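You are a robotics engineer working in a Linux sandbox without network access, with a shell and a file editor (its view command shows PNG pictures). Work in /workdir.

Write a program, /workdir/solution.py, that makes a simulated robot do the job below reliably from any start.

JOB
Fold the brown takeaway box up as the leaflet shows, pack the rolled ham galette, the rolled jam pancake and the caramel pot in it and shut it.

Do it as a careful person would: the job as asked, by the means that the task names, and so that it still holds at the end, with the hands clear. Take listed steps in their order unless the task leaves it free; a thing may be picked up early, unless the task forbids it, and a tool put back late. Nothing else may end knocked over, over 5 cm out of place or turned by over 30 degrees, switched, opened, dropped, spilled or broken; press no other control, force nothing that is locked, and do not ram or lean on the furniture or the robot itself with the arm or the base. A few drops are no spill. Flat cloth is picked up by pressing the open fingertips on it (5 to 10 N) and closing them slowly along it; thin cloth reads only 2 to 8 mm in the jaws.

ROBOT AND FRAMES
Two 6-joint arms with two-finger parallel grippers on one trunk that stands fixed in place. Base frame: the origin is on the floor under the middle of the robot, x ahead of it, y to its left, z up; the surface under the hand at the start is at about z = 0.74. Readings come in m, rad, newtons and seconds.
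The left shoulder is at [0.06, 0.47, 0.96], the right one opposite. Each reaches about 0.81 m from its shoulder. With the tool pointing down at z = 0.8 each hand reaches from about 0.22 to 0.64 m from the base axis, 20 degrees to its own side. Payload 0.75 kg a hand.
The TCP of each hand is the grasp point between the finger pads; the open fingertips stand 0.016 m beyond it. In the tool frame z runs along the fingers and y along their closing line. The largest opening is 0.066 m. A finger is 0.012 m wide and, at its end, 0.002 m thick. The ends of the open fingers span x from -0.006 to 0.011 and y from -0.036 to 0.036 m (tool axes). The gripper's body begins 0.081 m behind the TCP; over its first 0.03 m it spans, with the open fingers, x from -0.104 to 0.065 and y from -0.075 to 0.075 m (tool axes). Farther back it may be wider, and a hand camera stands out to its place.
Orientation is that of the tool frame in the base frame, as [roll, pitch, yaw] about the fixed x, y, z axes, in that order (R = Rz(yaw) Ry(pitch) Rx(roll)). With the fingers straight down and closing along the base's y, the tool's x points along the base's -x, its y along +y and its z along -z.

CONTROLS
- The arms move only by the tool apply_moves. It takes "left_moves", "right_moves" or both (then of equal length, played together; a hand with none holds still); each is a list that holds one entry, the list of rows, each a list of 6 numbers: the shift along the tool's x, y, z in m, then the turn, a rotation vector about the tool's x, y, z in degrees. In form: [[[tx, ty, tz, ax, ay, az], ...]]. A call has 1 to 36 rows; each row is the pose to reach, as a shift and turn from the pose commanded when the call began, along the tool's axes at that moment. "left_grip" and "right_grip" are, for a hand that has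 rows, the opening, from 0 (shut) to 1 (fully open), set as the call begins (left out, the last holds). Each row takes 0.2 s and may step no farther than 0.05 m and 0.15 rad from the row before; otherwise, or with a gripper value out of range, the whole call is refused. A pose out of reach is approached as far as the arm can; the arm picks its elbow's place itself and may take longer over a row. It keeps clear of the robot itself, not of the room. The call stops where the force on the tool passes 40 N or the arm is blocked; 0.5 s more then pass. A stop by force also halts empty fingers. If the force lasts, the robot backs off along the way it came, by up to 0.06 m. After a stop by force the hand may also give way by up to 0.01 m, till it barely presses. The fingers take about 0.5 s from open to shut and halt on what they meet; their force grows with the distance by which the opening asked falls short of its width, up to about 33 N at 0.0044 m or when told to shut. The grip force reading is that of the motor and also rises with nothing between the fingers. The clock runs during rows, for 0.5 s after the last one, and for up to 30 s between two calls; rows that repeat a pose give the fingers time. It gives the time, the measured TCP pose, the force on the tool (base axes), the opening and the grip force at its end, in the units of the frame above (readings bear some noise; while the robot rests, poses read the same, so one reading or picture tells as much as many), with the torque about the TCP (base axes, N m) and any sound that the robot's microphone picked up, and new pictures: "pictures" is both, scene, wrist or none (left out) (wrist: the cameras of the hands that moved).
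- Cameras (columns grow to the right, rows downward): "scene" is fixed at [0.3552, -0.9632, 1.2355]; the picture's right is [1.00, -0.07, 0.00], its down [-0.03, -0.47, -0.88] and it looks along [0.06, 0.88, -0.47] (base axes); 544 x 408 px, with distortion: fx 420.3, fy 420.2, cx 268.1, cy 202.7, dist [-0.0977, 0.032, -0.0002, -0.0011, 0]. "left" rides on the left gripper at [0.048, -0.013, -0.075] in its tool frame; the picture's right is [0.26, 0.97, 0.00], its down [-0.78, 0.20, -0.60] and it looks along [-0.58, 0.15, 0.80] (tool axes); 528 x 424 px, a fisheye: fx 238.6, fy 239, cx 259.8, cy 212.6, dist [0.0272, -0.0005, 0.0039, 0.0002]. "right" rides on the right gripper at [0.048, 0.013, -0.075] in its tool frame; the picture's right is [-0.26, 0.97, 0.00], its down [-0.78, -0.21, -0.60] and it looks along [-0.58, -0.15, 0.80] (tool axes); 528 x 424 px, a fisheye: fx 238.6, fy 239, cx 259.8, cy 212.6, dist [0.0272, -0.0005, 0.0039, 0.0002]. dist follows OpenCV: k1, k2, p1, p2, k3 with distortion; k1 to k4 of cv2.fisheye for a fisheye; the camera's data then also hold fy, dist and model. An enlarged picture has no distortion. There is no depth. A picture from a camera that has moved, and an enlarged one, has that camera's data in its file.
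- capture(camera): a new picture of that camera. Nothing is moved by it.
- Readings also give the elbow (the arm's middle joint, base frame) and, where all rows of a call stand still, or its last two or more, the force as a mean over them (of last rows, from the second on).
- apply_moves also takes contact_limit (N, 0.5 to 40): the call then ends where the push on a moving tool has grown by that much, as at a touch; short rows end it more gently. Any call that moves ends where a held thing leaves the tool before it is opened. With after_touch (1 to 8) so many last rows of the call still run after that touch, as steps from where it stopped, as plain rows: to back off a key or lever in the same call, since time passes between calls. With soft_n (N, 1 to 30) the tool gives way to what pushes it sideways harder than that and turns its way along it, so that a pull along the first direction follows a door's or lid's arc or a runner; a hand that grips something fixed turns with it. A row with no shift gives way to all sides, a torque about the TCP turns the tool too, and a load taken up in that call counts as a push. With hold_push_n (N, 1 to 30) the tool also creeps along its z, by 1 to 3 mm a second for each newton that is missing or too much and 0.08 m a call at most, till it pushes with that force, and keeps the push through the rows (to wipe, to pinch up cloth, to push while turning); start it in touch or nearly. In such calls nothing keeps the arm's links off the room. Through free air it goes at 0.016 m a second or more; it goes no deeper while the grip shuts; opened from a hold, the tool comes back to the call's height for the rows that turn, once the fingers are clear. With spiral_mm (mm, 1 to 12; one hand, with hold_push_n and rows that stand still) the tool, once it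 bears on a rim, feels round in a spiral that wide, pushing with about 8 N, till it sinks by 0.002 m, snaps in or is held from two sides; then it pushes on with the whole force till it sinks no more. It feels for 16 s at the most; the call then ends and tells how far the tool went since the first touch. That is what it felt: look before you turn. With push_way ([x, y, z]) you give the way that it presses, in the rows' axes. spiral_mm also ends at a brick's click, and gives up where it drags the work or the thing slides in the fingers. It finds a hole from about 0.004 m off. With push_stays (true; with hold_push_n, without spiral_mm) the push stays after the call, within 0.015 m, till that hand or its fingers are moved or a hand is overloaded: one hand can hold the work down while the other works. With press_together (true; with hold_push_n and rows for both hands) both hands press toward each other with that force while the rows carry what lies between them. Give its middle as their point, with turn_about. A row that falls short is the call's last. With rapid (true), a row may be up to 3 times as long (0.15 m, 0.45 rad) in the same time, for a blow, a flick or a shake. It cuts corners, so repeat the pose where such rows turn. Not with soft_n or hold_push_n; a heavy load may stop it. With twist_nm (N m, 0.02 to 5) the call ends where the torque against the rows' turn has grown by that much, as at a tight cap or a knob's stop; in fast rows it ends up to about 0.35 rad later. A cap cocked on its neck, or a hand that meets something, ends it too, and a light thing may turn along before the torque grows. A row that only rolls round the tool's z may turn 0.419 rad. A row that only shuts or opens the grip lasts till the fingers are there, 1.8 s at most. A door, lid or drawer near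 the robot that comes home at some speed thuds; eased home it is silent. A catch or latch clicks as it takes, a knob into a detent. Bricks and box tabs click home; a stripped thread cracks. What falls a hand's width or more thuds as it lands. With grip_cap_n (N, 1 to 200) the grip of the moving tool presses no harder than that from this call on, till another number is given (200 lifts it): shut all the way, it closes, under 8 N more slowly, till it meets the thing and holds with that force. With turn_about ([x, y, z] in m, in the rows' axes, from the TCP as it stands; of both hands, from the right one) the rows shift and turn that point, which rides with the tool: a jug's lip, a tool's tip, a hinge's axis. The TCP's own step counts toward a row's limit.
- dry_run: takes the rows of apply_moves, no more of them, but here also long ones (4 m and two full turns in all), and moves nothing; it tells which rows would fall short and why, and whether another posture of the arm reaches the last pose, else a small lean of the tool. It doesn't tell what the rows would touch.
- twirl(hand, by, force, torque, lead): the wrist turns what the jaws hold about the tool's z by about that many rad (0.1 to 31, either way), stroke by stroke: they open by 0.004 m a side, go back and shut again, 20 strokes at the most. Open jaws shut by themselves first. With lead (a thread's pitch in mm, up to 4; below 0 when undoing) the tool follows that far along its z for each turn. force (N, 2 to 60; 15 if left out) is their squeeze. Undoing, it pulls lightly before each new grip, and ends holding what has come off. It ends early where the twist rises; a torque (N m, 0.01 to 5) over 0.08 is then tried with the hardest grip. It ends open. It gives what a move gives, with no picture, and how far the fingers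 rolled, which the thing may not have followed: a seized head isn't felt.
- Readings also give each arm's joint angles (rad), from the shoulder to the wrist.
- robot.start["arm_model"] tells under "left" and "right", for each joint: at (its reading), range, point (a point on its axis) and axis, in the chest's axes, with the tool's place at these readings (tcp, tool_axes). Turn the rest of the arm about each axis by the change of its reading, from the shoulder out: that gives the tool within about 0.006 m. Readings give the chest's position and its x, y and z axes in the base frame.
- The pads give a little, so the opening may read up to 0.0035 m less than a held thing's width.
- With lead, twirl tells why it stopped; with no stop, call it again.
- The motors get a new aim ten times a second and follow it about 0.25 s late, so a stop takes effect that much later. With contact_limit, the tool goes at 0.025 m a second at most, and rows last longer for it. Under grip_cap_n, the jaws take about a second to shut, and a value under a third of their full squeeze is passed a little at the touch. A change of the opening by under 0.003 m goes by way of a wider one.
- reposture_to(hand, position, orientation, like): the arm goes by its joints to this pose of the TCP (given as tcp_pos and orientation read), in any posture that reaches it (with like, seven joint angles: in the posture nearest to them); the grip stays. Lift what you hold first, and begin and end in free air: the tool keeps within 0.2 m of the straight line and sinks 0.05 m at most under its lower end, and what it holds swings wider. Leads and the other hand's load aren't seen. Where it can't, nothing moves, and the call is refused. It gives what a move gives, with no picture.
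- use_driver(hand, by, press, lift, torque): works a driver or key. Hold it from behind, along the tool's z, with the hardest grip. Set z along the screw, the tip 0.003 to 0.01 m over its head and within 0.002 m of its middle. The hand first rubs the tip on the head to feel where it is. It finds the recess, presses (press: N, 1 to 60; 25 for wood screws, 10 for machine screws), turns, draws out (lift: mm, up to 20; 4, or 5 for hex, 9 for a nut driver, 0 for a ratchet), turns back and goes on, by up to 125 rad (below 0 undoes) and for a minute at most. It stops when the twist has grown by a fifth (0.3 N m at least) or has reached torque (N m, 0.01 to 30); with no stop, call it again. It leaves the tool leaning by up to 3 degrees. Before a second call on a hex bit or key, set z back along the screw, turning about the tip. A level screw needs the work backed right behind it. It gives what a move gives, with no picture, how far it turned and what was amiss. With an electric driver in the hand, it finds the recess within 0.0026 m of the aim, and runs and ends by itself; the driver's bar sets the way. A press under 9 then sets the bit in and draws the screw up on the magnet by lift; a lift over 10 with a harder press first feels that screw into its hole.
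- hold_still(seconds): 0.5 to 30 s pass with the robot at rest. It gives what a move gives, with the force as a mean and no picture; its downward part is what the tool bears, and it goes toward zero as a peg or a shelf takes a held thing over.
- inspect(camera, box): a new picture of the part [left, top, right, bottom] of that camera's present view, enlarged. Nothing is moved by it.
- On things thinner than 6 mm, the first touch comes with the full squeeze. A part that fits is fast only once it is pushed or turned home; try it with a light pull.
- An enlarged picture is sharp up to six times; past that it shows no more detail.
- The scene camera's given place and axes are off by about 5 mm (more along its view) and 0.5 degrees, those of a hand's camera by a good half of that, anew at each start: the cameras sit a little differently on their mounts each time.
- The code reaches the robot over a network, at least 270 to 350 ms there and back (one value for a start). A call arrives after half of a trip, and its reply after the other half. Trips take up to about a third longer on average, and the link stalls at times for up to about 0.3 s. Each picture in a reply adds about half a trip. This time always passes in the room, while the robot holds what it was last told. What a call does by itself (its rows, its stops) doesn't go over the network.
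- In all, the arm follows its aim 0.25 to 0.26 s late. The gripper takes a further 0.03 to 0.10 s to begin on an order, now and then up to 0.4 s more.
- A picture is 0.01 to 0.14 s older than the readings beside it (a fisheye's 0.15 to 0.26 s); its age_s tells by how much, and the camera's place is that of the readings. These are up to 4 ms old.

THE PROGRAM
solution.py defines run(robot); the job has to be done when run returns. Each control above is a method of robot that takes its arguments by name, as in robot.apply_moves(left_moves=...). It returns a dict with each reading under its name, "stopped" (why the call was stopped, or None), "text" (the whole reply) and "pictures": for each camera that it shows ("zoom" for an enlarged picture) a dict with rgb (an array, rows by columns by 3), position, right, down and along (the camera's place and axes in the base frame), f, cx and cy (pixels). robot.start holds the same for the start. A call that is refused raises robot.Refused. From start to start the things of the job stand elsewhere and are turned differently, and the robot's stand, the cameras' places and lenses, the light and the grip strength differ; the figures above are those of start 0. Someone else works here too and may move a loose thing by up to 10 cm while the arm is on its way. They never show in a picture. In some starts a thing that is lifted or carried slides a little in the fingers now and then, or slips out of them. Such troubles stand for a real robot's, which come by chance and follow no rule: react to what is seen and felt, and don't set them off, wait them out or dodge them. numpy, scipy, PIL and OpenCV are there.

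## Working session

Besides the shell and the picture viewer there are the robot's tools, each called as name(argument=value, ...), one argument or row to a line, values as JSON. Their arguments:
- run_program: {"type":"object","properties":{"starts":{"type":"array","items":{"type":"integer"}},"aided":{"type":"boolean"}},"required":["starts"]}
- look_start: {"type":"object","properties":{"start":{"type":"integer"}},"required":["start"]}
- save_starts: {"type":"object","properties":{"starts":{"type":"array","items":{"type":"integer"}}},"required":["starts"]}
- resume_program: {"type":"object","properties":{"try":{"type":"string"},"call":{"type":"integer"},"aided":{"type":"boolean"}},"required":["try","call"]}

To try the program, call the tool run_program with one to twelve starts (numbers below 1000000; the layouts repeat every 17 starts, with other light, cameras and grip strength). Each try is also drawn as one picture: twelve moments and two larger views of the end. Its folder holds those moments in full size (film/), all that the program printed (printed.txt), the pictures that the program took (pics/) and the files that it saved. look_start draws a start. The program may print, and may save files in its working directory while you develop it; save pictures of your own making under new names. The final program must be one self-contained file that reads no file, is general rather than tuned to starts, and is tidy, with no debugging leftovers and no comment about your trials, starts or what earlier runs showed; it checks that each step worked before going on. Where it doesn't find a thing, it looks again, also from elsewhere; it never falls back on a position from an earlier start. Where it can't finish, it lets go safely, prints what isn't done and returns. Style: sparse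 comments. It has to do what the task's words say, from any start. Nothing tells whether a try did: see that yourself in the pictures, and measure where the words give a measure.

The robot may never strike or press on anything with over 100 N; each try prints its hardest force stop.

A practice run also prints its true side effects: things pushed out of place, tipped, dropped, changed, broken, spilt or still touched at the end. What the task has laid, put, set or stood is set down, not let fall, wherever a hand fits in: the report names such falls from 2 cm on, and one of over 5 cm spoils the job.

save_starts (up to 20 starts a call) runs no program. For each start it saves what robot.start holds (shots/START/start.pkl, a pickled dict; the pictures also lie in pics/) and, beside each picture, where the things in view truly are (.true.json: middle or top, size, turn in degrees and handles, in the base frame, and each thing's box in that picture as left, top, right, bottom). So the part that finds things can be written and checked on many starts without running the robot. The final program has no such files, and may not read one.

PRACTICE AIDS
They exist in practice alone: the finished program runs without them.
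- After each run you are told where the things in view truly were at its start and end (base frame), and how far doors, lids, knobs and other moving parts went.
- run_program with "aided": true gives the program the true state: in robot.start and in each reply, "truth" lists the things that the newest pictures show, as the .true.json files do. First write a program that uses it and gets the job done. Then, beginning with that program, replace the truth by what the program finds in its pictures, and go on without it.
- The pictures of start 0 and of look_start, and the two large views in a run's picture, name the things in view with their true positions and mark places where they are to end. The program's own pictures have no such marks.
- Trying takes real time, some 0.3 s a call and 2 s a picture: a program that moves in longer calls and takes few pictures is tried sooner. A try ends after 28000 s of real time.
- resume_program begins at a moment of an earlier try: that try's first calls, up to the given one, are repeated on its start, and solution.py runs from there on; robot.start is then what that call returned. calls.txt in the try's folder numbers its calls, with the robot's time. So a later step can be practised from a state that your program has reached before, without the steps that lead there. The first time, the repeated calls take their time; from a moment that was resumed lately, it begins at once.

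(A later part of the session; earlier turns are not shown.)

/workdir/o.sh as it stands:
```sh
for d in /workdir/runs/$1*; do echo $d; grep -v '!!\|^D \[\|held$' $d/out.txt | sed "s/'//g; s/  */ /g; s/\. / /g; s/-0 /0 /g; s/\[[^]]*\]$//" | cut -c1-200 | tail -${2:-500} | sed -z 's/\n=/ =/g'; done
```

```bash
cd /workdir && cat steps.py food.py
```

```text
TRAY = ["front", "rim", "inner", ("side", 1), ("side", -1), ("ear", 1, 1), ("ear", -1, 1)]


class Folder(Watcher):
    def press_floor(self):
        pose = lambda z, force=0: self.at((0, 40, z), tool(20, -15, 40), push=-force * UP)
        self.hover("left", lambda: pose(75), 0)
        self.move({"left": [pose(20), pose(10), pose(5), pose(3, 13)]})

    def pinch_ear(self, s):
        """The outer finger shoves the back ear's edge, which puts the inner one over the slit beside the ear."""
        h, width = "right", 0.048
        outer = finger(tool(180), s * U, width)
        pose = lambda u, z, lean, force=0: self.at((s * (144.5 + u), -104, z), tool(180, s * lean), outer, -force * UP)
        self.hover(h, lambda: pose(0, 70, 2), width)
        self.move({h: [pose(5, z, 5) for z in (25, 15, 10, 7)]}, free=True)
        path = [pose(5, 0, 5, 2), pose(-2.5, 0, 5, 2), pose(-5, -0.5, 1, 3), pose(-5, -1.5, 0, 4)]
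        self.move({h: path}, step=0.002, turn=0.02)
        self.move({h: path[-1]}, grip={h: 0.042}, wait=2)
        self.box = self.box - [*(rz(self.box[2]) @ U * s * 0.005)[:2], 0]
        self.mark("pinch", h)
        if self.width(h) < 0.0438:
            raise Stopped("the ear was missed")

    def drag(self, hand, goal, lift=0.004):
        p, R = self.arms[hand].pose()
        here = np.array([*self.box[:2], 0])
        path = []
        for t in np.linspace(0, 1, 6):
            x, y, turn = (np.array(goal) - self.box) * t
            path.append((here + [x, y, lift] + rz(turn) @ (p - here), rz(turn) @ R))
        try:
            self.move({hand: path + [(path[-1][0] - lift * UP, path[-1][1])]}, step=0.012, turn=0.06, carrying=True)
        finally:
            end, Q = self.arms[hand].pose()
            turn = log(Q @ R.T)[2]
            self.box = *(end + rz(turn) @ (here - p))[:2], self.box[2] + turn

    def start_side(self, s):
        """Turns the pinched ear about its inner edge, in strokes, which leaves the side wall off the table."""
        h = "right"

        def pose(a, width=0.047, force=4):
            inner = finger(tool(180), -s * U, width)
            return self.at((s * 97.2, -104, -1 + 3 * np.sin(rad(a))), tool(180, -s * a), inner, -force * UP)

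        for top in (30, 42):
            if top > 30:
                self.move({h: pose(0, 0.052)}, grip={h: 0.052}, turn=0.14, wait=1)
                self.move({h: pose(0)}, grip={h: 0.041}, wait=1)
            try:
                self.move({h: [pose(a) for a in np.arange(6, top + 1, 6)]}, turn=0.11)
            except Stopped:
                pass
            self.mark("top", h)
        self.move({h: pose(25, 0.058, 0)}, grip={h: 0.058}, turn=0.14)
        self.rise(h, 70)

    def fold_side(self, s):
        h, v = "right", -30

        def pose(a, force=1.0):
            R = tool(180, -s * np.interp(a, [20, 60, 140], [3, 8, 0]), -25)
            edge, _ = along_chain((s * 94, v, 1.5), s * U, [53], [a])
            face, out = along_chain((s * 94, v, 1.5), s * U, [44], [a])
            p = edge - 9 * UP if a < 90 else face
            return self.at(p + 1.5 * out, R, finger(R, s * U), -out * force * (1 + a / 30))

        p, R, _ = pose(20)
        aside = p + rz(self.box[2]) @ U * s * 0.01
        self.swing({h: (aside + 0.05 * UP, R)}, grip={h: OPENING})
        self.move({h: [(aside, R)] + [pose(a) for a in np.linspace(20, 136, 13)]}, step=0.01, wait=1)
        self.mark("over", h, finger(tool(180), s * U))
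        self.move({h: [pose(a, 0) for a in np.linspace(125, 60, 6)]})
        self.rise(h, 75)

    def take_side(self, s, v=0, look=True):
        h = "right"
        pose = lambda u, z, force=0: self.at((s * u, v, z), tool(180, 0, -28), push=-force * UP)
        if look:
            self.hover(h, lambda: pose(104, 75), 0.05)
        else:
            self.swing({h: pose(104, 75)}, grip={h: 0.05})
        self.move({h: pose(94, 12)}, step=0.012, free=True)
        self.move({h: pose(94, 11)}, grip={h: 0}, wait=4)
        if not self.holds(h):
            raise Stopped("the side wall was missed")

    def lean_side(self, s, angle):
        """Sets the held side wall at this angle and presses the box down by it."""
        v = self.local(self.arms["right"].tip())[1]
        self.move({"right": self.at((s * 94, v, 4), tool(180, s * (90 - angle), -28), push=-10 * UP)}, wait=2)

    def fold_ear(self, hand, s, e, R, end):
        peg = finger(R, s * U)
        hinge = np.array([s * 94, e * 80.7, 40])

        def place(a, r=42):
            way = e * V * np.cos(rad(a)) - s * U * np.sin(rad(a))
            out = s * U * np.cos(rad(a)) + e * V * np.sin(rad(a))
            return hinge + r * way + out * np.interp(a, [-15, 0, 60, 120, 180], [20, 12, 9, 5, 1.5])

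        self.swing({hand: self.at(place(-15) + 35 * UP, R, peg)}, grip={hand: OPENING})
        self.move({hand: [self.at(place(a), R, peg) for a in np.linspace(-15, end, 12)]}, step=0.01)
        self.mark("round", hand, peg)
        self.move({hand: [self.at(place(a), R, peg) for a in np.linspace(end - 15, 60, 5)]})
        self.rise(hand, 75)

    def raise_front(self):
        """The right hand lifts the box, the left one's lower finger gets under the front wall and stands it up."""
        h, u = "left", -72
        holder = self.arms["right"]
        p, Q = holder.pose(holder.aim)

        def pose(v, z, lean, push=(0, 0, 0)):
            R = tool(90, 0, lean)
            return self.at((u, v, z), R, finger(R, V), push)

        def arc(a):
            point, out = along_chain((u, 84, 1.5), V, [45], [a])
            return pose(*(point + 1.5 * out)[1:], np.interp(a, [25, 70], [63, 45]), -4 * out)

        self.swing({h: pose(212, 70, 63)}, grip={h: OPENING})
        self.move({h: pose(212, 14, 63), "right": (p + 0.05 * UP, Q)}, carrying=True)
        self.move({h: pose(132, 6, 63)}, step=0.012)
        self.mark("in", h, finger(tool(90), V))
        self.move({"right": [(p + 0.003 * UP, Q), (p, Q, -12 * UP)]}, step=0.01)
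        self.mark("under", h, finger(tool(90), V))
        self.move({h: [arc(a) for a in np.linspace(12, 30, 4)]}, step=0.01)
        self.mark("30", h, finger(tool(90), V))
        self.move({h: [arc(a) for a in np.linspace(40, 90, 6)]}, step=0.01)
        self.mark("up", h, finger(tool(90), V))
        self.move({h: [pose(105, 42, 45), pose(125, 30, 45), pose(180, 80, 45), pose(215, 80, 45)]})

    def roll_front(self):
        """Rolls the inner wall over the ears; an ear stays under it only while the right hand holds its side upright."""
        h = "left"

        def pose(v, z, lean, width, push=(0, 0, 0)):
            R = tool(90, 0, lean)
            return self.at((8, v, z), R, finger(R, -V, width), push)

        def over(a, lean, width):
            point, out = along_chain((0, 84, 54.8), V, [45], [a])
            return pose(*(point + 1.5 * out)[1:], lean, width, -5 * out)

        self.swing({h: pose(205, 75, 46, 0)}, grip={h: 0})
        self.move({h: [pose(v, z, 46, 0) for v, z in ((198, 36), (165, 42), (140, 58))]}, step=0.012)
        curl = [over(a, 46, 0.058) for a in range(65, 141, 15)]
        self.move({h: [pose(118, 79, 46, 0.058), *curl, over(160, 34, 0.058)]}, grip={h: 0.058}, step=0.008)
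        self.move({h: pose(36, 59, 23, 0.054, (0, -1, -6))}, grip={h: 0.054}, step=0.004)
        self.mark("curl", h, finger(tool(90), -V, 0.054))
        self.let_go("right", 0.04)
        self.mark("alone", h, finger(tool(90), -V, 0.054))
        self.take_side(1, -20, look=False)
        self.lean_side(1, 94)
        self.mark("changed", h, finger(tool(90), -V, 0.054))
        self.lean_side(1, 88)
        for z, lean, width, down in ((41, 10, 47, 6), (28, 3, 39, 5), (20, 0, 31, 4), (14, -2, 22, 4)):
            goal = pose(85.5 - width * np.cos(rad(lean)), z, lean, width / 1000, (0, -1, -down))
            self.move({h: goal}, grip={h: width / 1000}, step=0.005)
            self.mark("roll", h, finger(tool(90), -V, width / 1000))
        for _ in range(3):
            self.move({h: pose(75.5, 12, -2, 0.01, -4 * UP)}, grip={h: 0}, wait=3)
            self.mark("shut", h)
            if self.width(h) < 0.011:
                break
            width = self.width(h) + 0.004
            self.move({h: pose(87 - 1000 * width, 9, -2, width, (0, 3, -7))}, grip={h: width}, wait=1)
        if not 0.006 < self.width(h) < 0.011:
            raise Stopped("the inner wall does not lie against the front wall")

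    def seat_front(self):
        """The right hand presses the tabs home, at first while the left one still holds the walls together."""
        h, R = "right", tool(180, -20, -10)
        pose = lambda v, z, force=0: self.at((-76, v, z), R, push=-force * UP)
        hold = (*self.arms["left"].pose(), -6 * UP)
        self.move({"left": hold}, grip_cap_n=10)
        self.let_go(h, 0.03)
        self.move({h: [self.at((60, -75, 80), tool(180, 0, -28)), pose(-70, 80), pose(30, 75)]}, grip={h: 0}, wait=1)
        for _ in range(3):
            self.locate(dict.fromkeys(TRAY, 90))
            self.move({h: pose(80, 68)}, step=0.008, free=True)
            self.move({h: [pose(80, 62), pose(80, 57, 22)]}, step=0.004, wait=1)
            self.mark("seat", h)
            if self.arms[h].tip()[2] > TABLE + 0.051:
                break
            self.move({h: [pose(70, 68), pose(30, 75)]}, wait=1)
        self.move({"left": hold[:2]}, grip={"left": 0.03}, grip_cap_n=200, wait=2)
        self.mark("seated", h)
        top = lambda z, force=0: self.at((45, 78.5, z), tool(90), push=-force * UP)
        self.move({"left": [top(40), top(72)]})
        self.move({"left": top(68)}, grip={"left": 0}, free=True, wait=2)
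        self.move({"left": [top(60), top(56, 14)]}, step=0.004, wait=1)
        self.mark("both", "left")
        self.move({h: [pose(80, 68), pose(-20, 80)], "left": top(68)})

    def take_front(self):
        h, R = "left", tool(90)
        self.hover(h, lambda: self.at((0, 80.7, 80), R), 0.03)
        self.move({h: self.at((0, 80.7, 14), R)}, step=0.012, free=True)
        self.move({h: self.at((0, 80.7, 13), R)}, grip={h: 0}, wait=4)
        if not 0.006 < self.width(h) < 0.012:
            raise Stopped("the front wall was missed")

    def raise_back(self):
        h, R = "right", tool(90, 0, -45)
        lower = finger(R, -V)
        holder = self.arms["left"]
        p, Q = holder.pose(holder.aim)

        def pose(a):
            point, out = along_chain((0, -84, 1.5), -V, [np.interp(a, [10, 50], [232, 205])], [a])
            return self.at(point + 1.5 * out, R, lower, -out)

        self.swing({h: self.at((0, -360, 60), R, lower)}, grip={h: OPENING})
        self.move({h: self.at((0, -360, 18), R, lower), "left": (p + 0.075 * UP, Q)}, carrying=True)
        self.mark("lifted", h, lower)
        self.move({h: [self.at((0, -315, 18), R, lower), pose(20), pose(25)], "left": [(p + 0.075 * UP, Q), (p + 0.003 * UP, Q), (p, Q, -5 * UP)]}, step=0.012)
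        self.mark("under", h, lower)
        self.move({h: [pose(a) for a in np.linspace(35, 98, 7)]})
        self.mark("up", h, lower)
        self.move({h: [pose(a) for a in np.linspace(85, 30, 6)]})
        self.mark("back", h, lower)
        self.move({h: (pose(30)[0] - 0.07 * pose(30)[1][:, 2], pose(30)[1])})
        self.rise(h, 200)

    def fold_wing(self, s):
        """The fingers twist the wing up like a fork; then the open jaws tip it over and squeeze it onto the lid."""
        h = "right"
        flat = tool(180 + 90 * s, 0, -45)
        d, n = unit(UP - V), unit(UP + V)
        splay = rot(n * s * rad(14))

        def lid(angle, x, y=0, far=0):
            point, out = along_chain((s * (89.4 + x), -84, 1.5), -V, [173 + far], [angle])
            return point - y * out

        def fork(a, angle=45, far=0, r=26):
            turn = rot(d * s * rad(a))
            return self.at(lid(angle, 0, 0, far) + turn @ (s * r * U), turn @ splay @ flat)

        def jaws(roll, width, angle, x, far=-4):
            pitch = max(angle - 45 - (76 - roll) / 4, 0)
            R = rx(-rad(pitch)) @ rot(n * s * rad(0.4 * roll - 22)) @ rot(d * s * rad(roll - 90)) @ tool(90, 0, -45)
            return self.at(lid(angle, x, -1.5 - 5 * np.cos(rad(roll)), far), R, finger(R, -n, width))

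        rest = self.lid_angle() + 2
        if self.angle("wing", s) < 35:
            self.swing({h: fork(0, rest + 2, 100, 35)}, grip={h: OPENING})
            self.move({h: fork(0, rest)}, free=True)
            self.move({h: fork(0, rest)}, grip={h: 0}, wait=4)
            self.mark("fork", h)
            self.move({h: fork(0)})
            self.move({h: [fork(a) for a in np.linspace(0, 120, 9)]}, grip={h: 0.0035}, turn=0.14)
            self.mark("twisted", h)
            out = [fork(a) for a in (105, 90, 75)] + [fork(75, 42, 50, 45), fork(90, 42, 110, 45)]
            self.move({h: out}, grip={h: 0.012}, turn=0.14)
        else:
            self.swing({h: fork(90, 42, 110, 45)})
        path = [(30, -18, 120), (12, -18, 90), (15, -18, 50), (35, -18, 45), (62, -18, 20), (78, -18), (92, -18)]
        self.move({h: [jaws(26, OPENING, *place) for place in path]}, grip={h: OPENING})
        self.mark("under", h)
        self.move({h: [jaws(28, OPENING, 92, -35), jaws(36, OPENING, 92, -52)]}, step=0.008)
        self.mark("swept", h)
        roll = [jaws(a, width / 1000, 92, x) for a, width, x in ((40, 60, -50), (50, 52, -47), (70, 38, -44), (90, 18, -42))]
        self.move({h: roll}, grip={h: 0}, grip_cap_n=14, turn=0.05, wait=2)
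        self.mark("squeezed", h)
        path = [(88, -30), (88, -30), (70, -10), (50, -10), (35, -10), (30, -10, 100)]
        self.move({h: [jaws(90, OPENING, *place) for place in path]}, grip={h: OPENING}, grip_cap_n=200)
        self.mark("done", h)
        self.rise(h, 200)

    def fold_tuck(self):
        h = "right"

        def pose(lid, a, r=16):
            return self.at(along_chain((0, -84, 1.5), -V, [210, r], [lid, a])[0], tool(90, 0, lid + a - 90))

        rest = self.lid_angle() - 2
        self.swing({h: pose(rest, 0, 75)}, grip={h: OPENING})
        self.move({h: pose(rest, 0)}, free=True)
        self.move({h: pose(rest, 0)}, grip={h: 0}, wait=4)
        self.mark("fork", h)
        self.move({h: [pose(40 - a / 8, a) for a in np.linspace(0, 110, 8)]}, turn=0.14)
        self.mark("twisted", h)
        self.move({h: [pose(30, 90), pose(30, 65), pose(30, 65, 90)]}, grip={h: 0.03}, turn=0.14)
        self.mark("done", h)

    def shut(self):
        """The open right hand rolls the lid over; the left one stops the box from sliding, then tucks the flap in."""
        def corner(lean, v=-85.5, z=40):
            R = tool(90, 0, lean)
            return self.at((0, v, z), R, finger(R, -V), 4 * R[:, 2])

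        def stop(v, z, lean, width, push=(0, 0, 0)):
            R = tool(90, 0, lean)
            return self.at((0, v, z), R, finger(R, V, width), push)

        def flap(v, z, force=0, width=0.035):
            R = tool(90, 0, 60)
            return self.at((0, v, z), R, finger(R, UP, width), -force * V)

        under = [(-300, 50), (-245, 68), (-195, 130), (-140, 130)]
        self.swing({"right": self.at((0, -330, 170), tool(90, 0, -55))}, grip={"right": 0})
        self.move({"right": [self.at((0, v, z), tool(90, 0, -55)) for v, z in under]})
        self.mark("under", "right")
        self.move({"right": [corner(-60, -165, 85), corner(-66, -140, 28), corner(-66, -110, 30), corner(-66)]}, grip={"right": OPENING}, step=0.012)
        self.mark("corner", "right")
        self.move({"left": [stop(86, 14, 0, 0.02), stop(86, 43, 0, 0.02), stop(86, 43, 25, 0.02)]}, grip={"left": 0.02})
        self.move({"left": [stop(86, 43, 55, 0.02)]})
        self.mark("stop", "left")
        self.move({"right": [corner(lean) for lean in np.linspace(-60, -36, 5)]})
        self.mark("half", "right")
        self.move({"left": stop(125, 55, 60, 0.02)})
        self.move({"left": [flap(v, z, 0, OPENING) for v, z in ((125, 120), (125, 160), (87, 160), (87, 135))]}, grip={"left": OPENING})
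        self.move({"left": flap(87, 108, 0, OPENING)}, step=0.006)
        self.mark("over", "left", finger(tool(90), -V))
        self.move({"left": [flap(84, 100, 2), flap(80, 95, 3), flap(76, 86, 5), flap(75, 78, 6)]}, grip={"left": 0.035})
        self.mark("folded", "left", finger(tool(90), -V, 0.035))
        self.move({"left": flap(56, 78, 8)}, step=0.005)
        self.mark("pushed", "left", finger(tool(90), -V, 0.035))
        self.move({"left": flap(56, 61, 8), "right": corner(-25)}, step=0.005)
        self.mark("in", "left", finger(tool(90), -V, 0.035))
        self.move({"left": [flap(62, 62, 6), flap(100, 66)], "right": [corner(-21), corner(-16)]}, step=0.006)
        self.mark("down", "right")
        self.move({"left": [stop(90, 85, 45, 0), stop(60, 80, 40, 0), stop(60, 56, 40, 0, -8 * UP)]}, grip={"left": 0}, step=0.01, wait=1)
        self.mark("pressed", "left")
        self.rise("right", 110)
        self.mark("right off", "left")
        self.rise("left", 110)
        self.mark("shut", "left")


def placed(place, pose, height=0.0, tilt=0.0):
    """A tool pose given in the frame of a thing that lies at this place."""
    B = rz(place[2]) @ rx(tilt)
    return np.array([*place[:2], TABLE + height]) + B @ pose[0], B @ pose[1]


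def food_points(name, place):
    half, wide, height = FOODS[name]
    grid = np.mgrid[-half:half:complex(0, half // 0.004), -wide:wide:7j, height:1].reshape(3, -1).T
    if name == "pot":
        grid = grid[np.hypot(grid[:, 0], grid[:, 1]) < 1.1 * wide]
    return grid @ rz(place[2]).T + [*place[:2], TABLE]


def grasp(offset, lean, jaws):
    R = tool(jaws, lean)
    return np.array([offset, 0, 3.5 + 5 * np.sin(rad(lean))]) / 1000 - R @ TIP, R


def wrap(angle, period=2 * np.pi):
    return (angle + period / 2) % period - period / 2


class Packer(Folder):
    """Moves the food with the left hand."""

    def find_food(self, views=()):
        left = self.arms["left"]
        lookouts = [(0.36, 0.24, 90), (0.36, 0.04, 90), (0.5, 0.32, 0), (0.33, 0.26, 0), (0.38, 0.1, -70), (0.42, 0.12, 160)]
        views = list(views)
        while True:
            if views:
                mosaic = Mosaic(views, self.shape, (0.16, -0.3), (0.84, 0.56))
                self.food = {name: mosaic.find(name) for name in FOODS}
                if all(place is not None for place in self.food.values()):
                    return mosaic
            if not lookouts:
                raise Failed("not all of the food was found")
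            x, y, jaws = lookouts.pop(0)
            self.rise("left", 150)
            self.swing({"left": (np.array([x, y, TABLE + 0.22]), tool(jaws))}, grip={"left": OPENING}, wait=1)
            views.append(self.look(left.hand))

    def look_again(self, name, *hands):
        """Whether the thing still lies where it was thought to."""
        old = self.food[name]
        new = Mosaic([self.look(h) for h in hands], self.shape, old[:2] - 0.17, old[:2] + 0.17).find(name)
        if new is None:
            self.find_food()
            return False
        new[2] = old[2] + (name != "pot") * wrap(new[2] - old[2], np.pi)
        self.food[name] = new
        return np.linalg.norm(new[:2] - old[:2]) < 0.012 and abs(new[2] - old[2]) < 0.15

    def obstacles(self, but):
        things = [food_points(name, place) for name, place in self.food.items() if name != but]
        return KDTree(np.vstack([*things, card_points(self.shape), box_points(self.shape)[:, 1]]))

    def fits(self, pose, width, obstacles):
        arm = self.arms["left"]
        q = arm.solve(*pose)
        if arm.room(q) < 0.04 or q[4] < 0.12:
            return False
        *centres, radii = arm.balls(q, width).T
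        above_platform = np.hypot(np.maximum(centres[0] - 0.185, 0), np.maximum(centres[2] - 0.845, 0))
        return ((obstacles.query(np.transpose(centres))[0] - radii).min() > -0.002 and (above_platform > radii).all()
                and (centres[2] - radii)[2 * len(FINGER):].min() > TABLE + 0.012)

    def stretch(self, pose):
        arm = self.arms["left"]
        return 1000 * max(np.linalg.norm(pose[0] - arm.tool * pose[1][:, 2] - arm.shoulder) - 0.55, 0)

    def grasps(self, name, obstacles):
        """The ways to take the thing, best first: cost, turn of the thing's frame, and the tool's pose in that frame."""
        turns, offsets = (range(0, 360, 15), [0]) if name == "pot" else ((0, 180), (0, 15, 30, 42))
        for offset, lean in sorted(product(offsets, range(0, 57, 8)), key=sum):
            for turn, jaws in product(rad(turns), (90, 270)):
                hold = grasp(offset - 0.1 * lean, lean, jaws)
                if all(self.fits(placed(self.food[name] + [0, 0, turn], hold, z), OPENING, obstacles) for z in (0, 0.09)):
                    yield offset + lean + self.stretch(placed(self.food[name] + [0, 0, turn], hold)), turn, hold

    def plan(self, name, goals):
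        """How to bring the thing to the first of the goals (place, height, tilt) that the arm can serve."""
        obstacles = self.obstacles(name)
        grasps = list(islice(self.grasps(name, obstacles), 200))
        width = 2 * FOODS[name][1] + 0.005
        for place, height, tilt in goals:
            ways = rad(range(-180, 180, 15)) if name == "pot" else wrap(place[2] - self.food[name][2] + rad([0, 180]))
            options = []
            for (cost, turn, hold), way in product(grasps, ways):
                begin = self.food[name] + [0, 0, turn]
                end = np.array([*place[:2], begin[2] + way])
                options.append((cost + 5 * abs(way) + self.stretch(placed(end, hold)), turn, hold, begin, end))
            for _, turn, hold, begin, end in sorted(options, key=lambda option: option[0]):
                lean = tilt * np.cos(end[2] - place[2])
                if (self.fits(placed(end, hold, height, lean), width, obstacles)
                        and all(self.fits(placed(p, hold, 0.08), width, obstacles) for p in np.linspace(begin, end, 40))):
                    return turn, hold, end, height, lean

    def carry(self, name, turn, hold, end, height, tilt):
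        h, size = "left", 2 * FOODS[name][1]
        self.rise(h, 100)
        self.swing({h: placed(self.food[name] + [0, 0, turn], hold, 0.09)}, grip={h: OPENING}, wait=1)
        if not self.look_again(name, h):
            return
        begin = self.food[name] + [0, 0, turn]
        self.move({h: placed(begin, hold, 0.03)}, free=True)
        self.move({h: [placed(begin, hold, z) for z in (0.004, 0)]}, step=0.008)
        self.move({h: placed(begin, hold)}, grip={h: 0}, grip_cap_n=12, wait=4)
        self.mark("gripped", h)
        try:
            if self.reply["left_gripper_width"] < size - 0.014:
                raise Stopped(f"the {name} was missed")
            way = np.linspace(begin, end, 10)
            tall = KDTree(self.obstacles(name).data[:, :2])
            passed = np.concatenate(tall.query_ball_point(np.vstack([food_points(name, p) for p in way])[:, :2], 0.02))
            lift = self.obstacles(name).data[passed.astype(int), 2].max(initial=TABLE) - TABLE + 0.016
            self.move({h: [placed(p, hold, lift, t) for p, t in zip(way, np.linspace(0, tilt, 10))]}, carrying=True, free=True)
            self.mark("over", h)
            self.move({h: [placed(end, hold, height + z, tilt) for z in (0.008, 0.002, 0)]}, carrying=True, step=0.01)
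            self.food[name] = end
        except Stopped:
            self.food[name][:2] = self.arms[h].tip()[:2]
        self.mark("down", h)
        p, R = self.arms[h].pose(self.arms[h].aim)
        self.move({h: (p, R)}, grip={h: size + 0.007}, grip_cap_n=200, wait=2)
        self.move({h: (p + 0.09 * UP, R)})
        self.move({h: (p + 0.11 * UP, R)}, grip={h: OPENING}, wait=1)
        self.look_again(name, h)

    def rake(self, name):
        """Hooks the shut fingers behind the nearer end of a thing that is out of reach and draws it in."""
        h, place, obstacles = "left", self.food[name], self.obstacles(name)
        half, wide, height = FOODS[name]
        home = unit((self.arms[h].shoulder - [*place[:2], 0]) * [1, 1, 0]) @ rz(place[2])
        pull = home if name == "pot" else V * np.sign(home[1])
        hook = U * np.sign(home[0]) * (half - wide) - pull * (wide + 0.016) + UP * height / 2
        for lean in range(28, 57, 4):
            R = rz(np.arctan2(home[1], home[0])) @ tool(270, lean)
            path = [placed(place, (hook + d - R @ TIP, R)) for d in (0.03 * UP, 0 * UP, 0.04 * pull, 0.04 * pull + 0.05 * home)]
            if all(self.fits(pose, 0, obstacles) for pose in path[:3]):
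                self.rise(h, 100)
                self.swing({h: (path[0][0] - 0.08 * path[0][1][:, 2], path[0][1])}, grip={h: 0})
                self.move({h: path}, step=0.008)
                self.mark("raked", h)
                self.rise(h, 130, grip={h: OPENING}, wait=1)
                return self.look_again(name, h)
        raise Failed(f"the {name} is out of reach")

    def park(self, name, taken, limit):
        """Lays the thing on bare table within easy reach, clear of the taken points and of the other food."""
        here = self.food[name]
        others = KDTree(np.vstack([food_points(n, p) for n, p in self.food.items() if n != name])[:, :2])
        far = lambda spot: np.linalg.norm(spot[:2] - self.arms["left"].shoulder[:2])
        yaws = [0] if name == "pot" else rad(range(0, 180, 30))
        spots = [np.array(p) for p in product(np.arange(0.22, 0.62, 0.015), np.arange(0.09, 0.4, 0.015), yaws) if far(p) < limit]
        spots.sort(key=lambda p: np.linalg.norm(p[:2] - here[:2]) + 0.02 * abs(wrap(p[2] - here[2], np.pi)) + 2 * max(far(p), 0.52))

        def free(spot, room):
            points = food_points(name, spot)[:, :2]
            return (self.table.query(points)[0].max() < 0.004 and taken.query(points)[0].min() > 0.022
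                    and others.query(points)[0].min() > room)

        plan = self.plan(name, islice(((spot, 0, 0) for room in (0.04, 0.025) for spot in spots if free(spot, room)), 30))
        if plan:
            self.carry(name, *plan)
        else:
            self.rake(name)

    def clear_table(self, taken):
        for _ in range(10):
            gaps = {name: taken.query(food_points(name, place)[:, :2])[0].min() for name, place in self.food.items()}
            names = [name for name in FOODS if gaps[name] < 0.015]
            if not names:
                return
            self.park(names[0], taken, 0.6)
        raise Failed("the food could not be moved out of the way")

    def packed(self, name):
        u, v, _ = ((food_points(name, self.food[name]) - self.shape[:3]) @ rz(self.box[2])).T * 1000
        return np.abs(u).max() < 84 and -79 < v.min() and v.max() < 67

    def pack(self, name):
        side = {"galette": 1, "pancake": -1, "pot": 0}[name]
        for _ in range(8):
            if self.packed(name):
                return
            spots = [rz(self.box[2]) @ (0.051 * side, v, np.pi / 2) + self.box for v in ((-0.006,) if side else (0, 0.015))]
            plan = self.plan(name, [(spot, 0.003 + 0.003 * abs(side), -side * rad(10)) for spot in spots])
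            if plan:
                self.carry(name, *plan)
            else:
                self.park(name, KDTree(card_points(self.shape)[:, :2] + [0, 0.025]), 0.53)
        raise Failed(f"the {name} is not in the box")
```

```bash
cd /workdir && sh o.sh 067_start9 40; sh o.sh 067_start3 45; sh o.sh 067_start12 45
```

```text
/workdir/runs/067_start9
gauge  =14 set up
D carry galette [561 59 162.] -> [520 210 120.] lean 32 off -3 cpu 11
F19 galette true [557 62 752 164 0] uv [214 120.] err 2 -1 0 True
F28 galette true [518 215 752 120 0] uv [171 271.] err 2 -3 0 True
D carry pancake [382 192 165.] -> [400 285 90.] lean 0 off 0 cpu 12
F31 pancake true [380 192 752 -14 0] uv [ 34 244.] err 2 0 -1 True
F40 pancake true [397 286 752 -89 0] uv [ 48 339.] err 0 -1 0 True
L62 Sp23 @357 -128 1 e 0 -1 -0.4 
L75 Sp70 @355 -126 1 e 1 -1 -0.1  =75 far side
L84 Sp89 @404 -122 -7 e -1 -1 -0.2 
L89 Sp70 @396 -122 -6 e -1 -1 -0.5 
 >> 94 pinch_ear right hand out of reach, approached as far as the arm can: row 1 (row 1: the arm would meet the robo
D stop a pose was out of reach
 >> 112 pinch_ear right hand out of reach, approached as far as the arm can: row 2 (row 2: the arm would meet the robo
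D stop a pose was out of reach
 >> 130 pinch_ear right hand out of reach, approached as far as the arm can: row 2 (row 2: the arm would meet the robo
D stop a pose was out of reach
 >> 148 pinch_ear right hand out of reach, approached as far as the arm can: row 2 (row 2: the arm would meet the robo
D stop a pose was out of reach
 >> 166 pinch_ear right hand out of reach, approached as far as the arm can: row 3 (row 3: the arm would meet the robo
D stop a pose was out of reach
 >> 184 pinch_ear right hand out of reach, approached as far as the arm can: row 2 (row 2: the arm would meet the robo
D stop a pose was out of reach
EXC 197 Failed(the card does not stay as folded) 
/workdir/runs/067_start3
gauge  =14 set up
D carry galette [489 57 114.] -> [475 150 150.] lean 15 off -1 cpu 11
F19 galette true [489 60 752 113 0] uv [-104 322.] err 1 -2 1 True
F28 galette true [474 150 752 148 0] uv [-176 378.] err 2 0 -1 True
D carry pancake [265 93 174.] -> [520 225 150.] lean 0 off 0 cpu 12
F31 pancake true [266 92 752 -5 0] uv [-291 195.] err 0 2 -1 True
F40 pancake true [518 226 752 -30 0] uv [-194 464.] err 2 3 0 True
D carry pot [334 4 0.] -> [370 120 0.] lean 0 off 0 cpu 13
F43 pot true [ 335 2 749 -179 0] uv [-179 175.] err -3 2 0 True
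F52 pot true [ 372 120 749 -179 0] uv [-231 287.] err 0 2 0 True
L74 Sp23 @351 -125 0 e 0 0 0.1 
L87 Sp70 @348 -120 0 e 0 1 -0.0  =87 far side
L96 Sp90 @430 -123 -7 e 0 0 -0.1 
L101 Sp70 @424 -123 -7 e 0 0 0.0 
D stop the ear was missed
D stop the ear was missed
L144 Sp90 @430 -124 -7 e -1 1 -0.3 
L149 Sp70 @425 -125 -7 e 0 1 -0.0 
D stop the ear was missed
D stop the ear was missed
L189 Sp90 @427 -124 -8 e -1 1 -0.1 
L194 Sp70 @425 -123 -7 e 0 1 0.1 
D stop the ear was missed
 >> 201 withdraw stopped in row 2 (right hand): the force on the tool passed its limit at 40 N (the readings are from
D stop the ear was missed
EXC 227 Failed(the card does not stay as folded) 
/workdir/runs/067_start12
=164 near front ear
L178 F40 EFn85 Sp61 @369 -125 0 e 0 -1 0.1  =178 front wall
L214 I107 T73 F90 EFn90 EFp90 Sp88 @368 -69 -1 e -1 0 0.4 {I: (90, 107), T: (90, 73)}
 >> 216 seat_front heard: click, click
L226 I85 T94 @366 -72 -2 e -1 0 0.4 {T: (67, 94), I: (47, 85)}
L229 @366 -71 -2 e -1 0 0.2 {T: (65, 94), I: (47, 85)}
L235 @365 -68 0 e 0 0 0.1 {I: (47, 85), T: (65, 94)}
L258 I88 @370 -67 0 e -1 -3 0.3 
L270 I85 @369 -67 1 e -1 0 0.2  =270 inner wall
L273 @370 -66 1 e -1 -2 0.1 
L287 EBp84 @365 -29 0 e -2 -1 0.3  =287 far back ear
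L298 EBn86 @364 -28 0 e -1 -1 0.1  =298 near back ear
L312 L8 @365 -26 -1 e -1 1 0.6 158 0.77  =312 back wall
L316 @367 -29 0 e -2 0 0.6 167 0.83 
L332 Wp93 @362 -27 -2 e -2 0 0.1 156 0.82  =332 far wing
L336 I88 @389 -30 5 e -2 1 0.6 
L352 B80 Wn93 @391 -29 6 e -1 0 0.4  =352 near wing
L365 K53 @365 -29 0 e -2 0 0.5 214 0.85 {K: (62, 53), L: (20, 8)}
L372 @365 -29 0 e -2 1 0.4 356 0.90  =372 tuck
D carry galette [519 211 270.] -> [415 -35 450.] lean 24 off -2 cpu 26
F375 galette true [520 211 752 89 0] uv [153 242.] err 0 0 0 True
F384 galette true [414 -34 755 89 0] uv [48 -4.] err 0 0 0 True =384 galette
D carry pancake [426 164 84.] -> [313 -35 90.] lean 7 off 0 cpu 26
F387 pancake true [425 163 752 -98 0] uv [ 58 193.] err 1 1 1 True
F396 pancake true [313 -37 755 -92 0] uv [-53 -8.] err 0 1 0 True =396 pancake
D carry pot [310 271 0.] -> [364 -29 105.] lean 7 off 0 cpu 27
F399 pot true [312 271 749 149 0] uv [-55 300.] err -1 0 0 True
F408 pot true [365 -31 752 149 0] uv [-1 -1.] err 0 0 0 True =408 pot
L414 B25 @365 -29 0 e -2 1 0.3 
F416 galette true [425 -33 755 87 0] uv [59 -3.] err 0 8 3 False
D carry galette [426 -25 450.] -> [415 -35 450.] lean 24 off -2 cpu 28
F419 galette true [425 -33 755 87 0] uv [59 -3.] err 0 0 3 True
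 >> 423 carry stopped in row 1 (left hand): the force on the tool passed its limit at 40 N (the readings are from 
EXC 425 Stopped(stopped in row 1 (left hand): the force on the tool passed its limit at 40 N (the readings are from after the stop); the commanded pose is now the measured one) 
```

```bash
cd /workdir && cat dev.py; cat lg.py lv.py; ls -la --time-style=full-iso runs/067*/out.txt
```

```text
import pickle, copy, os, re, time, traceback
np.set_printoptions(precision=4,suppress=True,linewidth=170,legacy='1.25')
SHORT={'front wall':'F','wall top':'T','inner wall':'I','right side':'Sn','left side':'Sp','right front ear':'EFn','left front ear':'EFp','back wall':'B','right back ear':'EBn','left back ear':'EBp','lid':'L','right lid wing':'Wn','left lid wing':'Wp','lid flap':'K'}
KEY={'F':'front','T':'rim','I':'inner','B':'back','L':'lid','K':'tuck','Sn':('side',-1),'Sp':('side',1),'Wn':('wing',-1),'Wp':('wing',1),'EFn':('ear',-1,1),'EFp':('ear',1,1),'EBn':('ear',-1,-1),'EBp':('ear',1,-1)}
FOODN={'rolled ham galette':'galette','rolled jam pancake':'pancake','caramel pot':'pot'}
def angles(r):
    return {SHORT[x['name'][19:]]:round(x['now']) for x in r.get('truth') or [] if x['name'][19:] in SHORT}
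def foods(r):
    return {FOODN[x['name']]:(*x['centre'],x['yaw'],x['tilt']) for x in r.get('truth') or [] if x['name'] in FOODN}
def true_box(r):
    T={x['name'][19:]:x for x in r.get('truth') or [] if x['name'].startswith('brown')}
    ref={'':(0,0),'front wall':(0,84),'right side':(-94,0),'left side':(94,0),'back wall':(0,-84)}
    ks=[k for k in ref if k in T]
    if len(ks)<2: return None
    A=np.array([complex(*ref[k]) for k in ks])*1e-3;B=np.array([complex(*T[k]['pivot' if k else 'centre'][:2]) for k in ks])
    a=np.angle(((B-B.mean())*np.conj(A-A.mean())).sum()); c=B.mean()-A.mean()*np.exp(1j*a)
    return np.array([c.real,c.imag,a])
def where(): return '/'.join([f.name for f in traceback.extract_stack() if f.name not in('move','swing','play','run','<module>','settle','where','send','call','go','look','dry','main','rise','locate','mark','seq','<lambda>','<listcomp>','anchor','_run_code','_run_module_as_main')][-2:])
class Dev(Job):
    def __init__(s,robot):
        super().__init__(robot); s.tbox=true_box(robot.start); s.n=0; s.ang=angles(robot.start); s.tfood=foods(robot.start); s.shown={}
        s.log=[(0,'start',{},robot.start,None,None)]; s.scene=robot.start.get('pictures',{}).get('scene')
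    def state(s):
        if DRY: return
        x=copy.deepcopy(({h:a.__dict__ for h,a in s.arms.items()},{k:v for k,v in s.__dict__.items() if k not in('robot','arms','log','reply','scene','views','table')}))
        x[1]['table']=s.__dict__.get('table'); return x
    def call(s,name,**k):
        try: r=super().call(name,**k); s.n+=1
        except Exception as e: print('REFUSED',s.n,name,repr(e)[:200]); raise
        b=true_box(r)
        if b is not None: s.tbox=b
        s.ang.update(angles(r)); s.tfood.update(foods(r))
        s.log.append((s.n,name,k,{a:b for a,b in r.items() if a!='pictures' or name!='inspect'},s.state(),where()))
        for l in r['text'].split('\n'):
            if 'out of reach' in l or not re.match(r'(left|right|chest|time|stops so far|[0-9.]+ times|$|taken|[Aa] new|[Nn]ew pic)',l): print('   >>',s.n,where().split('/')[-1],'held' if 'held thing' in l else l[:100])
        return r
    def play(s,rows,**k):
        n=max(map(len,rows.values())); g=k.get('grip') or {}; m={}
        for i in range(n):
            Q={h:rows[h][min(i,len(rows[h])-1)][0] if h in rows else a.aim for h,a in s.arms.items()}
            Bs={h:a.balls(Q[h],max(a.width,g.get(h,0))) for h,a in s.arms.items()}
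            A,B=Bs.values(); c={'arms':(np.linalg.norm(A[:,None,:3]-B[:,:3],axis=2)-A[:,None,3]-B[:,3]).min()}
            for h in rows:
                A=Bs[h]; c[h[0]+'table']=(A[42:,2]-A[42:,3]).min()-0.743
                c[h[0]+'plat']=(np.hypot(np.maximum(A[:,0]-0.18,0),np.maximum(np.abs(A[:,2]-0.80)-0.03,0))-A[:,3]).min()
                c[h[0]+'room']=s.arms[h].room(Q[h])/4
            m={k_:min(v,m.get(k_,9)) for k_,v in c.items()}
        bad={k_:int(v*1e3) for k_,v in m.items() if v<0.012}
        if bad: print('  !!',s.n+1,where(),bad)
        if DRY and min(v for k_,v in m.items() if 'room' in k_)<0:
            for h in rows: print('     q',h,min((q for q,_ in rows[h]),key=s.arms[h].room).round(2)); s.arms[h].room=lambda q:1
            r=super().play(rows,**k)
            for h in rows: del s.arms[h].room
            return r
        return super().play(rows,**k)
    def resume(s,d,n):
        L=pickle.load(open(f'/workdir/runs/{d}/log.pkl','rb')); e=[x for x in L if x[0]==n][-1]
        [s.arms[h].__dict__.update(e[4][0][h]) for h in HANDS]; s.__dict__.update(e[4][1]); s.log=[L[0]]; s.scene=L[0][3]['pictures']['scene']
        if DRY: s.robot.r={k:v for k,v in e[3].items() if k!='truth'}
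        s.anchor()
    def mark(s,tag,h=None,pt=TIP,at=(0,0,60),rad=0.17):
        if MARK is True or any(m in where() for m in MARK): s.zoom(at,rad,tag=(tag,s.reply[h+'_gripper_width']) if h else tag,h=h,pt=pt)
    def point(s,tag=''):
        s.log.append((s.n,'point',{},{k:v for k,v in s.reply.items() if k!='pictures'},s.state(),tag)); print('=%d'%s.n,tag)
    def save(s): pickle.dump(s.log,open('log.pkl','wb'))
    def tip(s,h,pt=TIP):
        p,R=s.arms[h].pose(); return np.round(rz(s.tbox[2]).T@(p+R@pt-[*s.tbox[:2],0.74])*1e3,1)
    def changed(s):
        o={k:v for k,v in s.ang.items() if abs(v-s.shown.get(k,0))>2}; s.shown.update(o); return ' '.join('%s%d'%kv for kv in o.items())
    def zoom(s,uvz=(0,0,30),rad=0.2,tag='',h=None,pt=TIP):
        if DRY: return
        c=s.scene; d=s.at(uvz,np.eye(3),np.zeros(3))[0]-c['position']; z=d@c['along']
        u=d@c['right']/z*c['f']+c['cx']; v=d@c['down']/z*c['f']+c['cy']; k=rad/z*c['f']
        r=s.call('inspect',camera='scene',box=[int(max(0,u-k)),int(max(0,v-k*.75)),int(min(544,u+k)),int(min(408,v+k*.75))])
        im=r['pictures']['zoom']['rgb'][:,:,::-1].copy(); cv2.putText(im,str(tag),(3,35),0,0.6,(0,255,0),2); cv2.imwrite('z%03d.png'%s.n,im)
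        print('#%d'%s.n,tag,s.changed(),'box',np.round(s.tbox*[1e3,1e3,57.3],1),*((s.tip(h,pt),s.reply[h+'_ft_force']) if h else ()))
    def survey(s):
        v=s.calibration_views() if DRY else super().survey()
        s.gauge()
        for x in v if not DRY else (): x.p,x.R=x.place()
        return v
    def locate(s,*outcomes):
        if DRY:
            for k,a in (outcomes or [{}])[0].items(): s.shape[SLOT[k]]=a
            return
        before=s.shape.copy(); f=None
        try: f=super().locate(*outcomes)
        finally:
            s.log.append((s.n,'locate',dict(hands=HANDS,bent=outcomes,before=before,tbox=s.tbox,ang=dict(s.ang)),{k:v for k,v in s.reply.items() if k!='pictures'},s.state(),where()))
            e=rz(-s.tbox[2])@(s.box-s.tbox)*[1e3,1e3,57.3]; now={**angles(s.log[-3][3]),**angles(s.log[-2][3])}
            off={k:(round(s.shape[SLOT[KEY[k]]]),a) for k,a in now.items() if abs(s.shape[SLOT[KEY[k]]]-a)>(12 if k[0] in 'EIT' else 7)}
            ch=s.changed()
            if ch or off or not f or f.share<0.85 or np.abs(e*[1,1,2.5]).max()>2: print('L%d'%s.n,ch,'@%d %d %.0f'%tuple(s.tbox*[1e3,1e3,57.3]),'e %.0f %.0f %.1f'%tuple(e),'%d %.2f'%(f.hit.sum(),f.share) if f and f.share<0.9 else '' if f else 'LOST',off or '')
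        return f
    def width(s,h):
        if not DRY: return super().width(h)
        w=where()
        return 0.046 if 'pinch' in w else 0.045 if 'carry' in w else 0.0084 if h=='left' else 0.002
    def holds(s,h):
        return super().holds(h) and (not DRY or s.arms[h].tip(s.arms[h].aim)[2]<0.77 and np.abs(s.local(s.arms[h].tip(s.arms[h].aim))).max()>70)
    def find_food(s,views=()):
        if not DRY: return super().find_food(views)
        s.food={k:np.array([f[0],f[1],rad(f[3])]) for k,f in s.tfood.items()}
        class M:
            xy=np.moveaxis(np.mgrid[0.25:0.8:CELL,-0.3:0.56:CELL],0,-1)
            def bare(): return M.xy[...,1]<s.tbox[1]+0.49
        return M
    def look_again(s,name,*hands):
        if DRY: return True
        r=super().look_again(name,*hands); t=s.tfood[name]; e=s.food[name]-[t[0],t[1],rad(t[3])]
        print('F%d'%s.n,name,'true',np.round(np.array(t)*[1e3,1e3,1e3,1,1]).astype(int),'uv',np.round(rz(-s.tbox[2])[:2,:2]@(t[:2]-s.tbox[:2])*1e3),'err %d %d %d'%(e[0]*1e3,e[1]*1e3,np.degrees(wrap(e[2],np.pi))*(name!='pot')),r); return r
    def carry(s,name,turn,hold,end,height,tilt):
        print('D carry',name,np.round(s.food[name]*[1e3,1e3,57.3]),'->',np.round(end*[1e3,1e3,57.3]),'lean %d off %d'%(np.degrees(np.arccos(-hold[1][2,2])),(hold[0]+hold[1]@TIP)[0]*1e3),'cpu %d'%time.process_time())
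        super().carry(name,turn,hold,end,height,tilt)
    def rake(s,name):
        print('D rake',name); super().rake(name)
        if DRY:
            p=s.food[name]; home=(s.arms['left'].shoulder-[*p[:2],0])@rz(p[2]); s.food[name]=p+rz(p[2])@V*np.sign(home[1])*0.012+UP*0.5*np.sign(home[0]*home[1])
    def gauge(s):
        """moves the calibrated frame onto the true one"""
        if DRY: return
        T=rz(s.tbox[2]-s.box[2]); a,b=np.array([*s.box[:2],0]),np.array([*s.tbox[:2],0]); print('gauge',np.round((s.tbox-s.box)*[1e3,1e3,57.3],1))
        for arm in s.arms.values():
            arm.cal[15:]=T@(arm.shoulder+arm.cal[15:]-a)+b-arm.shoulder; arm.cal[12:15]=log(T@rot(arm.cal[12:15]))
        s.box=s.tbox
MARK=();HELP=True
DRY=bool(os.environ.get('DRY'))
class Fake:
    def __init__(s,n):
        import json
        s.start=pickle.load(open(f'/workdir/shots/{n}/start.pkl','rb')); s.r=dict(s.start)
        s.start['truth']=sum((json.load(open(f'/workdir/shots/{n}/pics/000_{c}.true.json'))['things'] for c in('scene','left','right')),[])
    def __getattr__(s,name):
        def f(**k):
            s.r=dict(s.r,stopped=None,text='time'); s.r['time']+=1+0.2*max(len(k.get(h+'_moves',[[]])[0]) for h in HANDS)
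            for h,a in s.b.arms.items():
                p,R=a.chain(a.aim)[:2]; s.r[h+'_tcp_pos']=p; s.r[h+'_orientation']=Rotation.from_matrix(R).as_euler('xyz'); s.r[h+'_gripper_width']=0.045 if k.get('grip_cap_n')==12 else a.width; s.r[h+'_ft_force']=s.r[h+'_ft_torque']=[0,0,0]
            return s.r
        return f
NAMES='set up,far side,near side,far front ear,near front ear,front wall,inner wall,far back ear,near back ear,back wall,far wing,near wing,tuck,galette,pancake,pot,close'.split(',')
def seq(b,first='set up',last=''):
    on=False
    for name,(_,f) in zip(NAMES,b.stages()):
        on|=name==first
        if on: f(); b.point(name)
        if name==last: break
def dry():
    global search,View
    View=lambda *a: None
    for n in eval(os.environ['DRY']):
        print('D start',n); r=Fake(n); r.b=b=Dev(r)
        search=lambda *a: np.r_[b.tbox[:2],TABLE,0,0,b.tbox[2],np.zeros(14)]
        go(b); print('D time',round(r.r['time']))
def run(robot):
    b=Dev(robot)
    import contextlib
    with open('out.txt','w',buffering=1) as f, contextlib.redirect_stdout(f):
        try: go(b)
        except Exception as e: print('EXC',b.n,repr(e),[f.name+':'+f.line[:60] for f in traceback.extract_tb(e.__traceback__) if f.name not in('run','move','play','call','_answer','go','send')])
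        finally: b.save()
import sys,glob
exec(open('/workdir/off.py').read()); exec(open('/workdir/dev.py').read())
d=glob.glob('/workdir/runs/'+sys.argv[1]+'*')[0]; a,b=int(sys.argv[2]),int(sys.argv[3]); hs=sys.argv[4] if len(sys.argv)>4 else 'lr'
L=pickle.load(open(d+'/log.pkl','rb'))
for n,name,k,r,st,w in L:
    if not(a<=n<=b) or name!='apply_moves': continue
    o='%d %s t%.0f'%(n,w.split('/')[-1][:10],r['time'])
    for h in HANDS:
        if h[0] not in hs: continue
        arm=Arm(L[0][3],h); arm.__dict__.update(st[0][h]); box=st[1]['shape'][FLAT]
        f=lambda q:np.round(rz(box[2]).T@(arm.tip(q)-[*box[:2],0.74])*1e3).astype(int)
        o+=' %s%s %s%s w%.1f F%s'%(h[0],'*' if h+'_moves' in k else '',f(arm.q),f(arm.aim)-f(arm.q),r[h+'_gripper_width']*1e3,np.round(r[h+'_ft_force']).astype(int))
    print(re.sub(r'\[ +','[',re.sub(' +',' ',o)),(r['stopped'] or '')[:70],r.get('heard') or '')
# lv.py RUN n1,n2.. [refit]: draws the views of these locate calls
exec(open('/workdir/off.py').read()); exec(open('/workdir/dev.py').read())
def load(run): return pickle.load(open(glob.glob('/workdir/runs/'+run+'*')[0]+'/log.pkl','rb'))
def setup(L,n,kind='locate'):
    i=[i for i,e in enumerate(L) if e[0]==n and e[1]==kind][0]; e=L[i]
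    class R: start=L[0][3]
    b=Job(R); [b.arms[h].__dict__.update(copy.deepcopy(e[4][0][h])) for h in HANDS]; b.__dict__.update({k:copy.copy(v) for k,v in e[4][1].items() if k!='table'}); b.reply=e[3]
    pics={}
    for x in L[i-3:i]: pics.update(x[3].get('pictures') or {})
    b.look=lambda h: View(dict(b.reply,pictures=pics),h,b.arms)
    return b,e[2]
if __name__=='__main__':
    L=load(sys.argv[1]); ims=[]
    for n in eval(sys.argv[2]+','):
        b,k=setup(L,n); print(n,{a:(round(b.shape[SLOT[KEY[a]]]),t) for a,t in k['ang'].items() if abs(b.shape[SLOT[KEY[a]]]-t)>4})
        ims+=[draw(b.look(h),b.shape,f'{n} {h}',True) for h in k['hands']]
    mont(ims,'/tmp/m.png',2 if len(ims)<5 else 3,1 if len(ims)<5 else 0.8)
-rw-r--r-- 1 agent agent 4027 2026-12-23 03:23:32.267839984 +0000 runs/067_start12/out.txt
-rw-r--r-- 1 agent agent 1898 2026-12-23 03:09:09.219803582 +0000 runs/067_start3/out.txt
-rw-r--r-- 1 agent agent 4824 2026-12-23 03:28:29.587852524 +0000 runs/067_start6/out.txt
-rw-r--r-- 1 agent agent 2996 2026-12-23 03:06:22.531796551 +0000 runs/067_start9/out.txt
```

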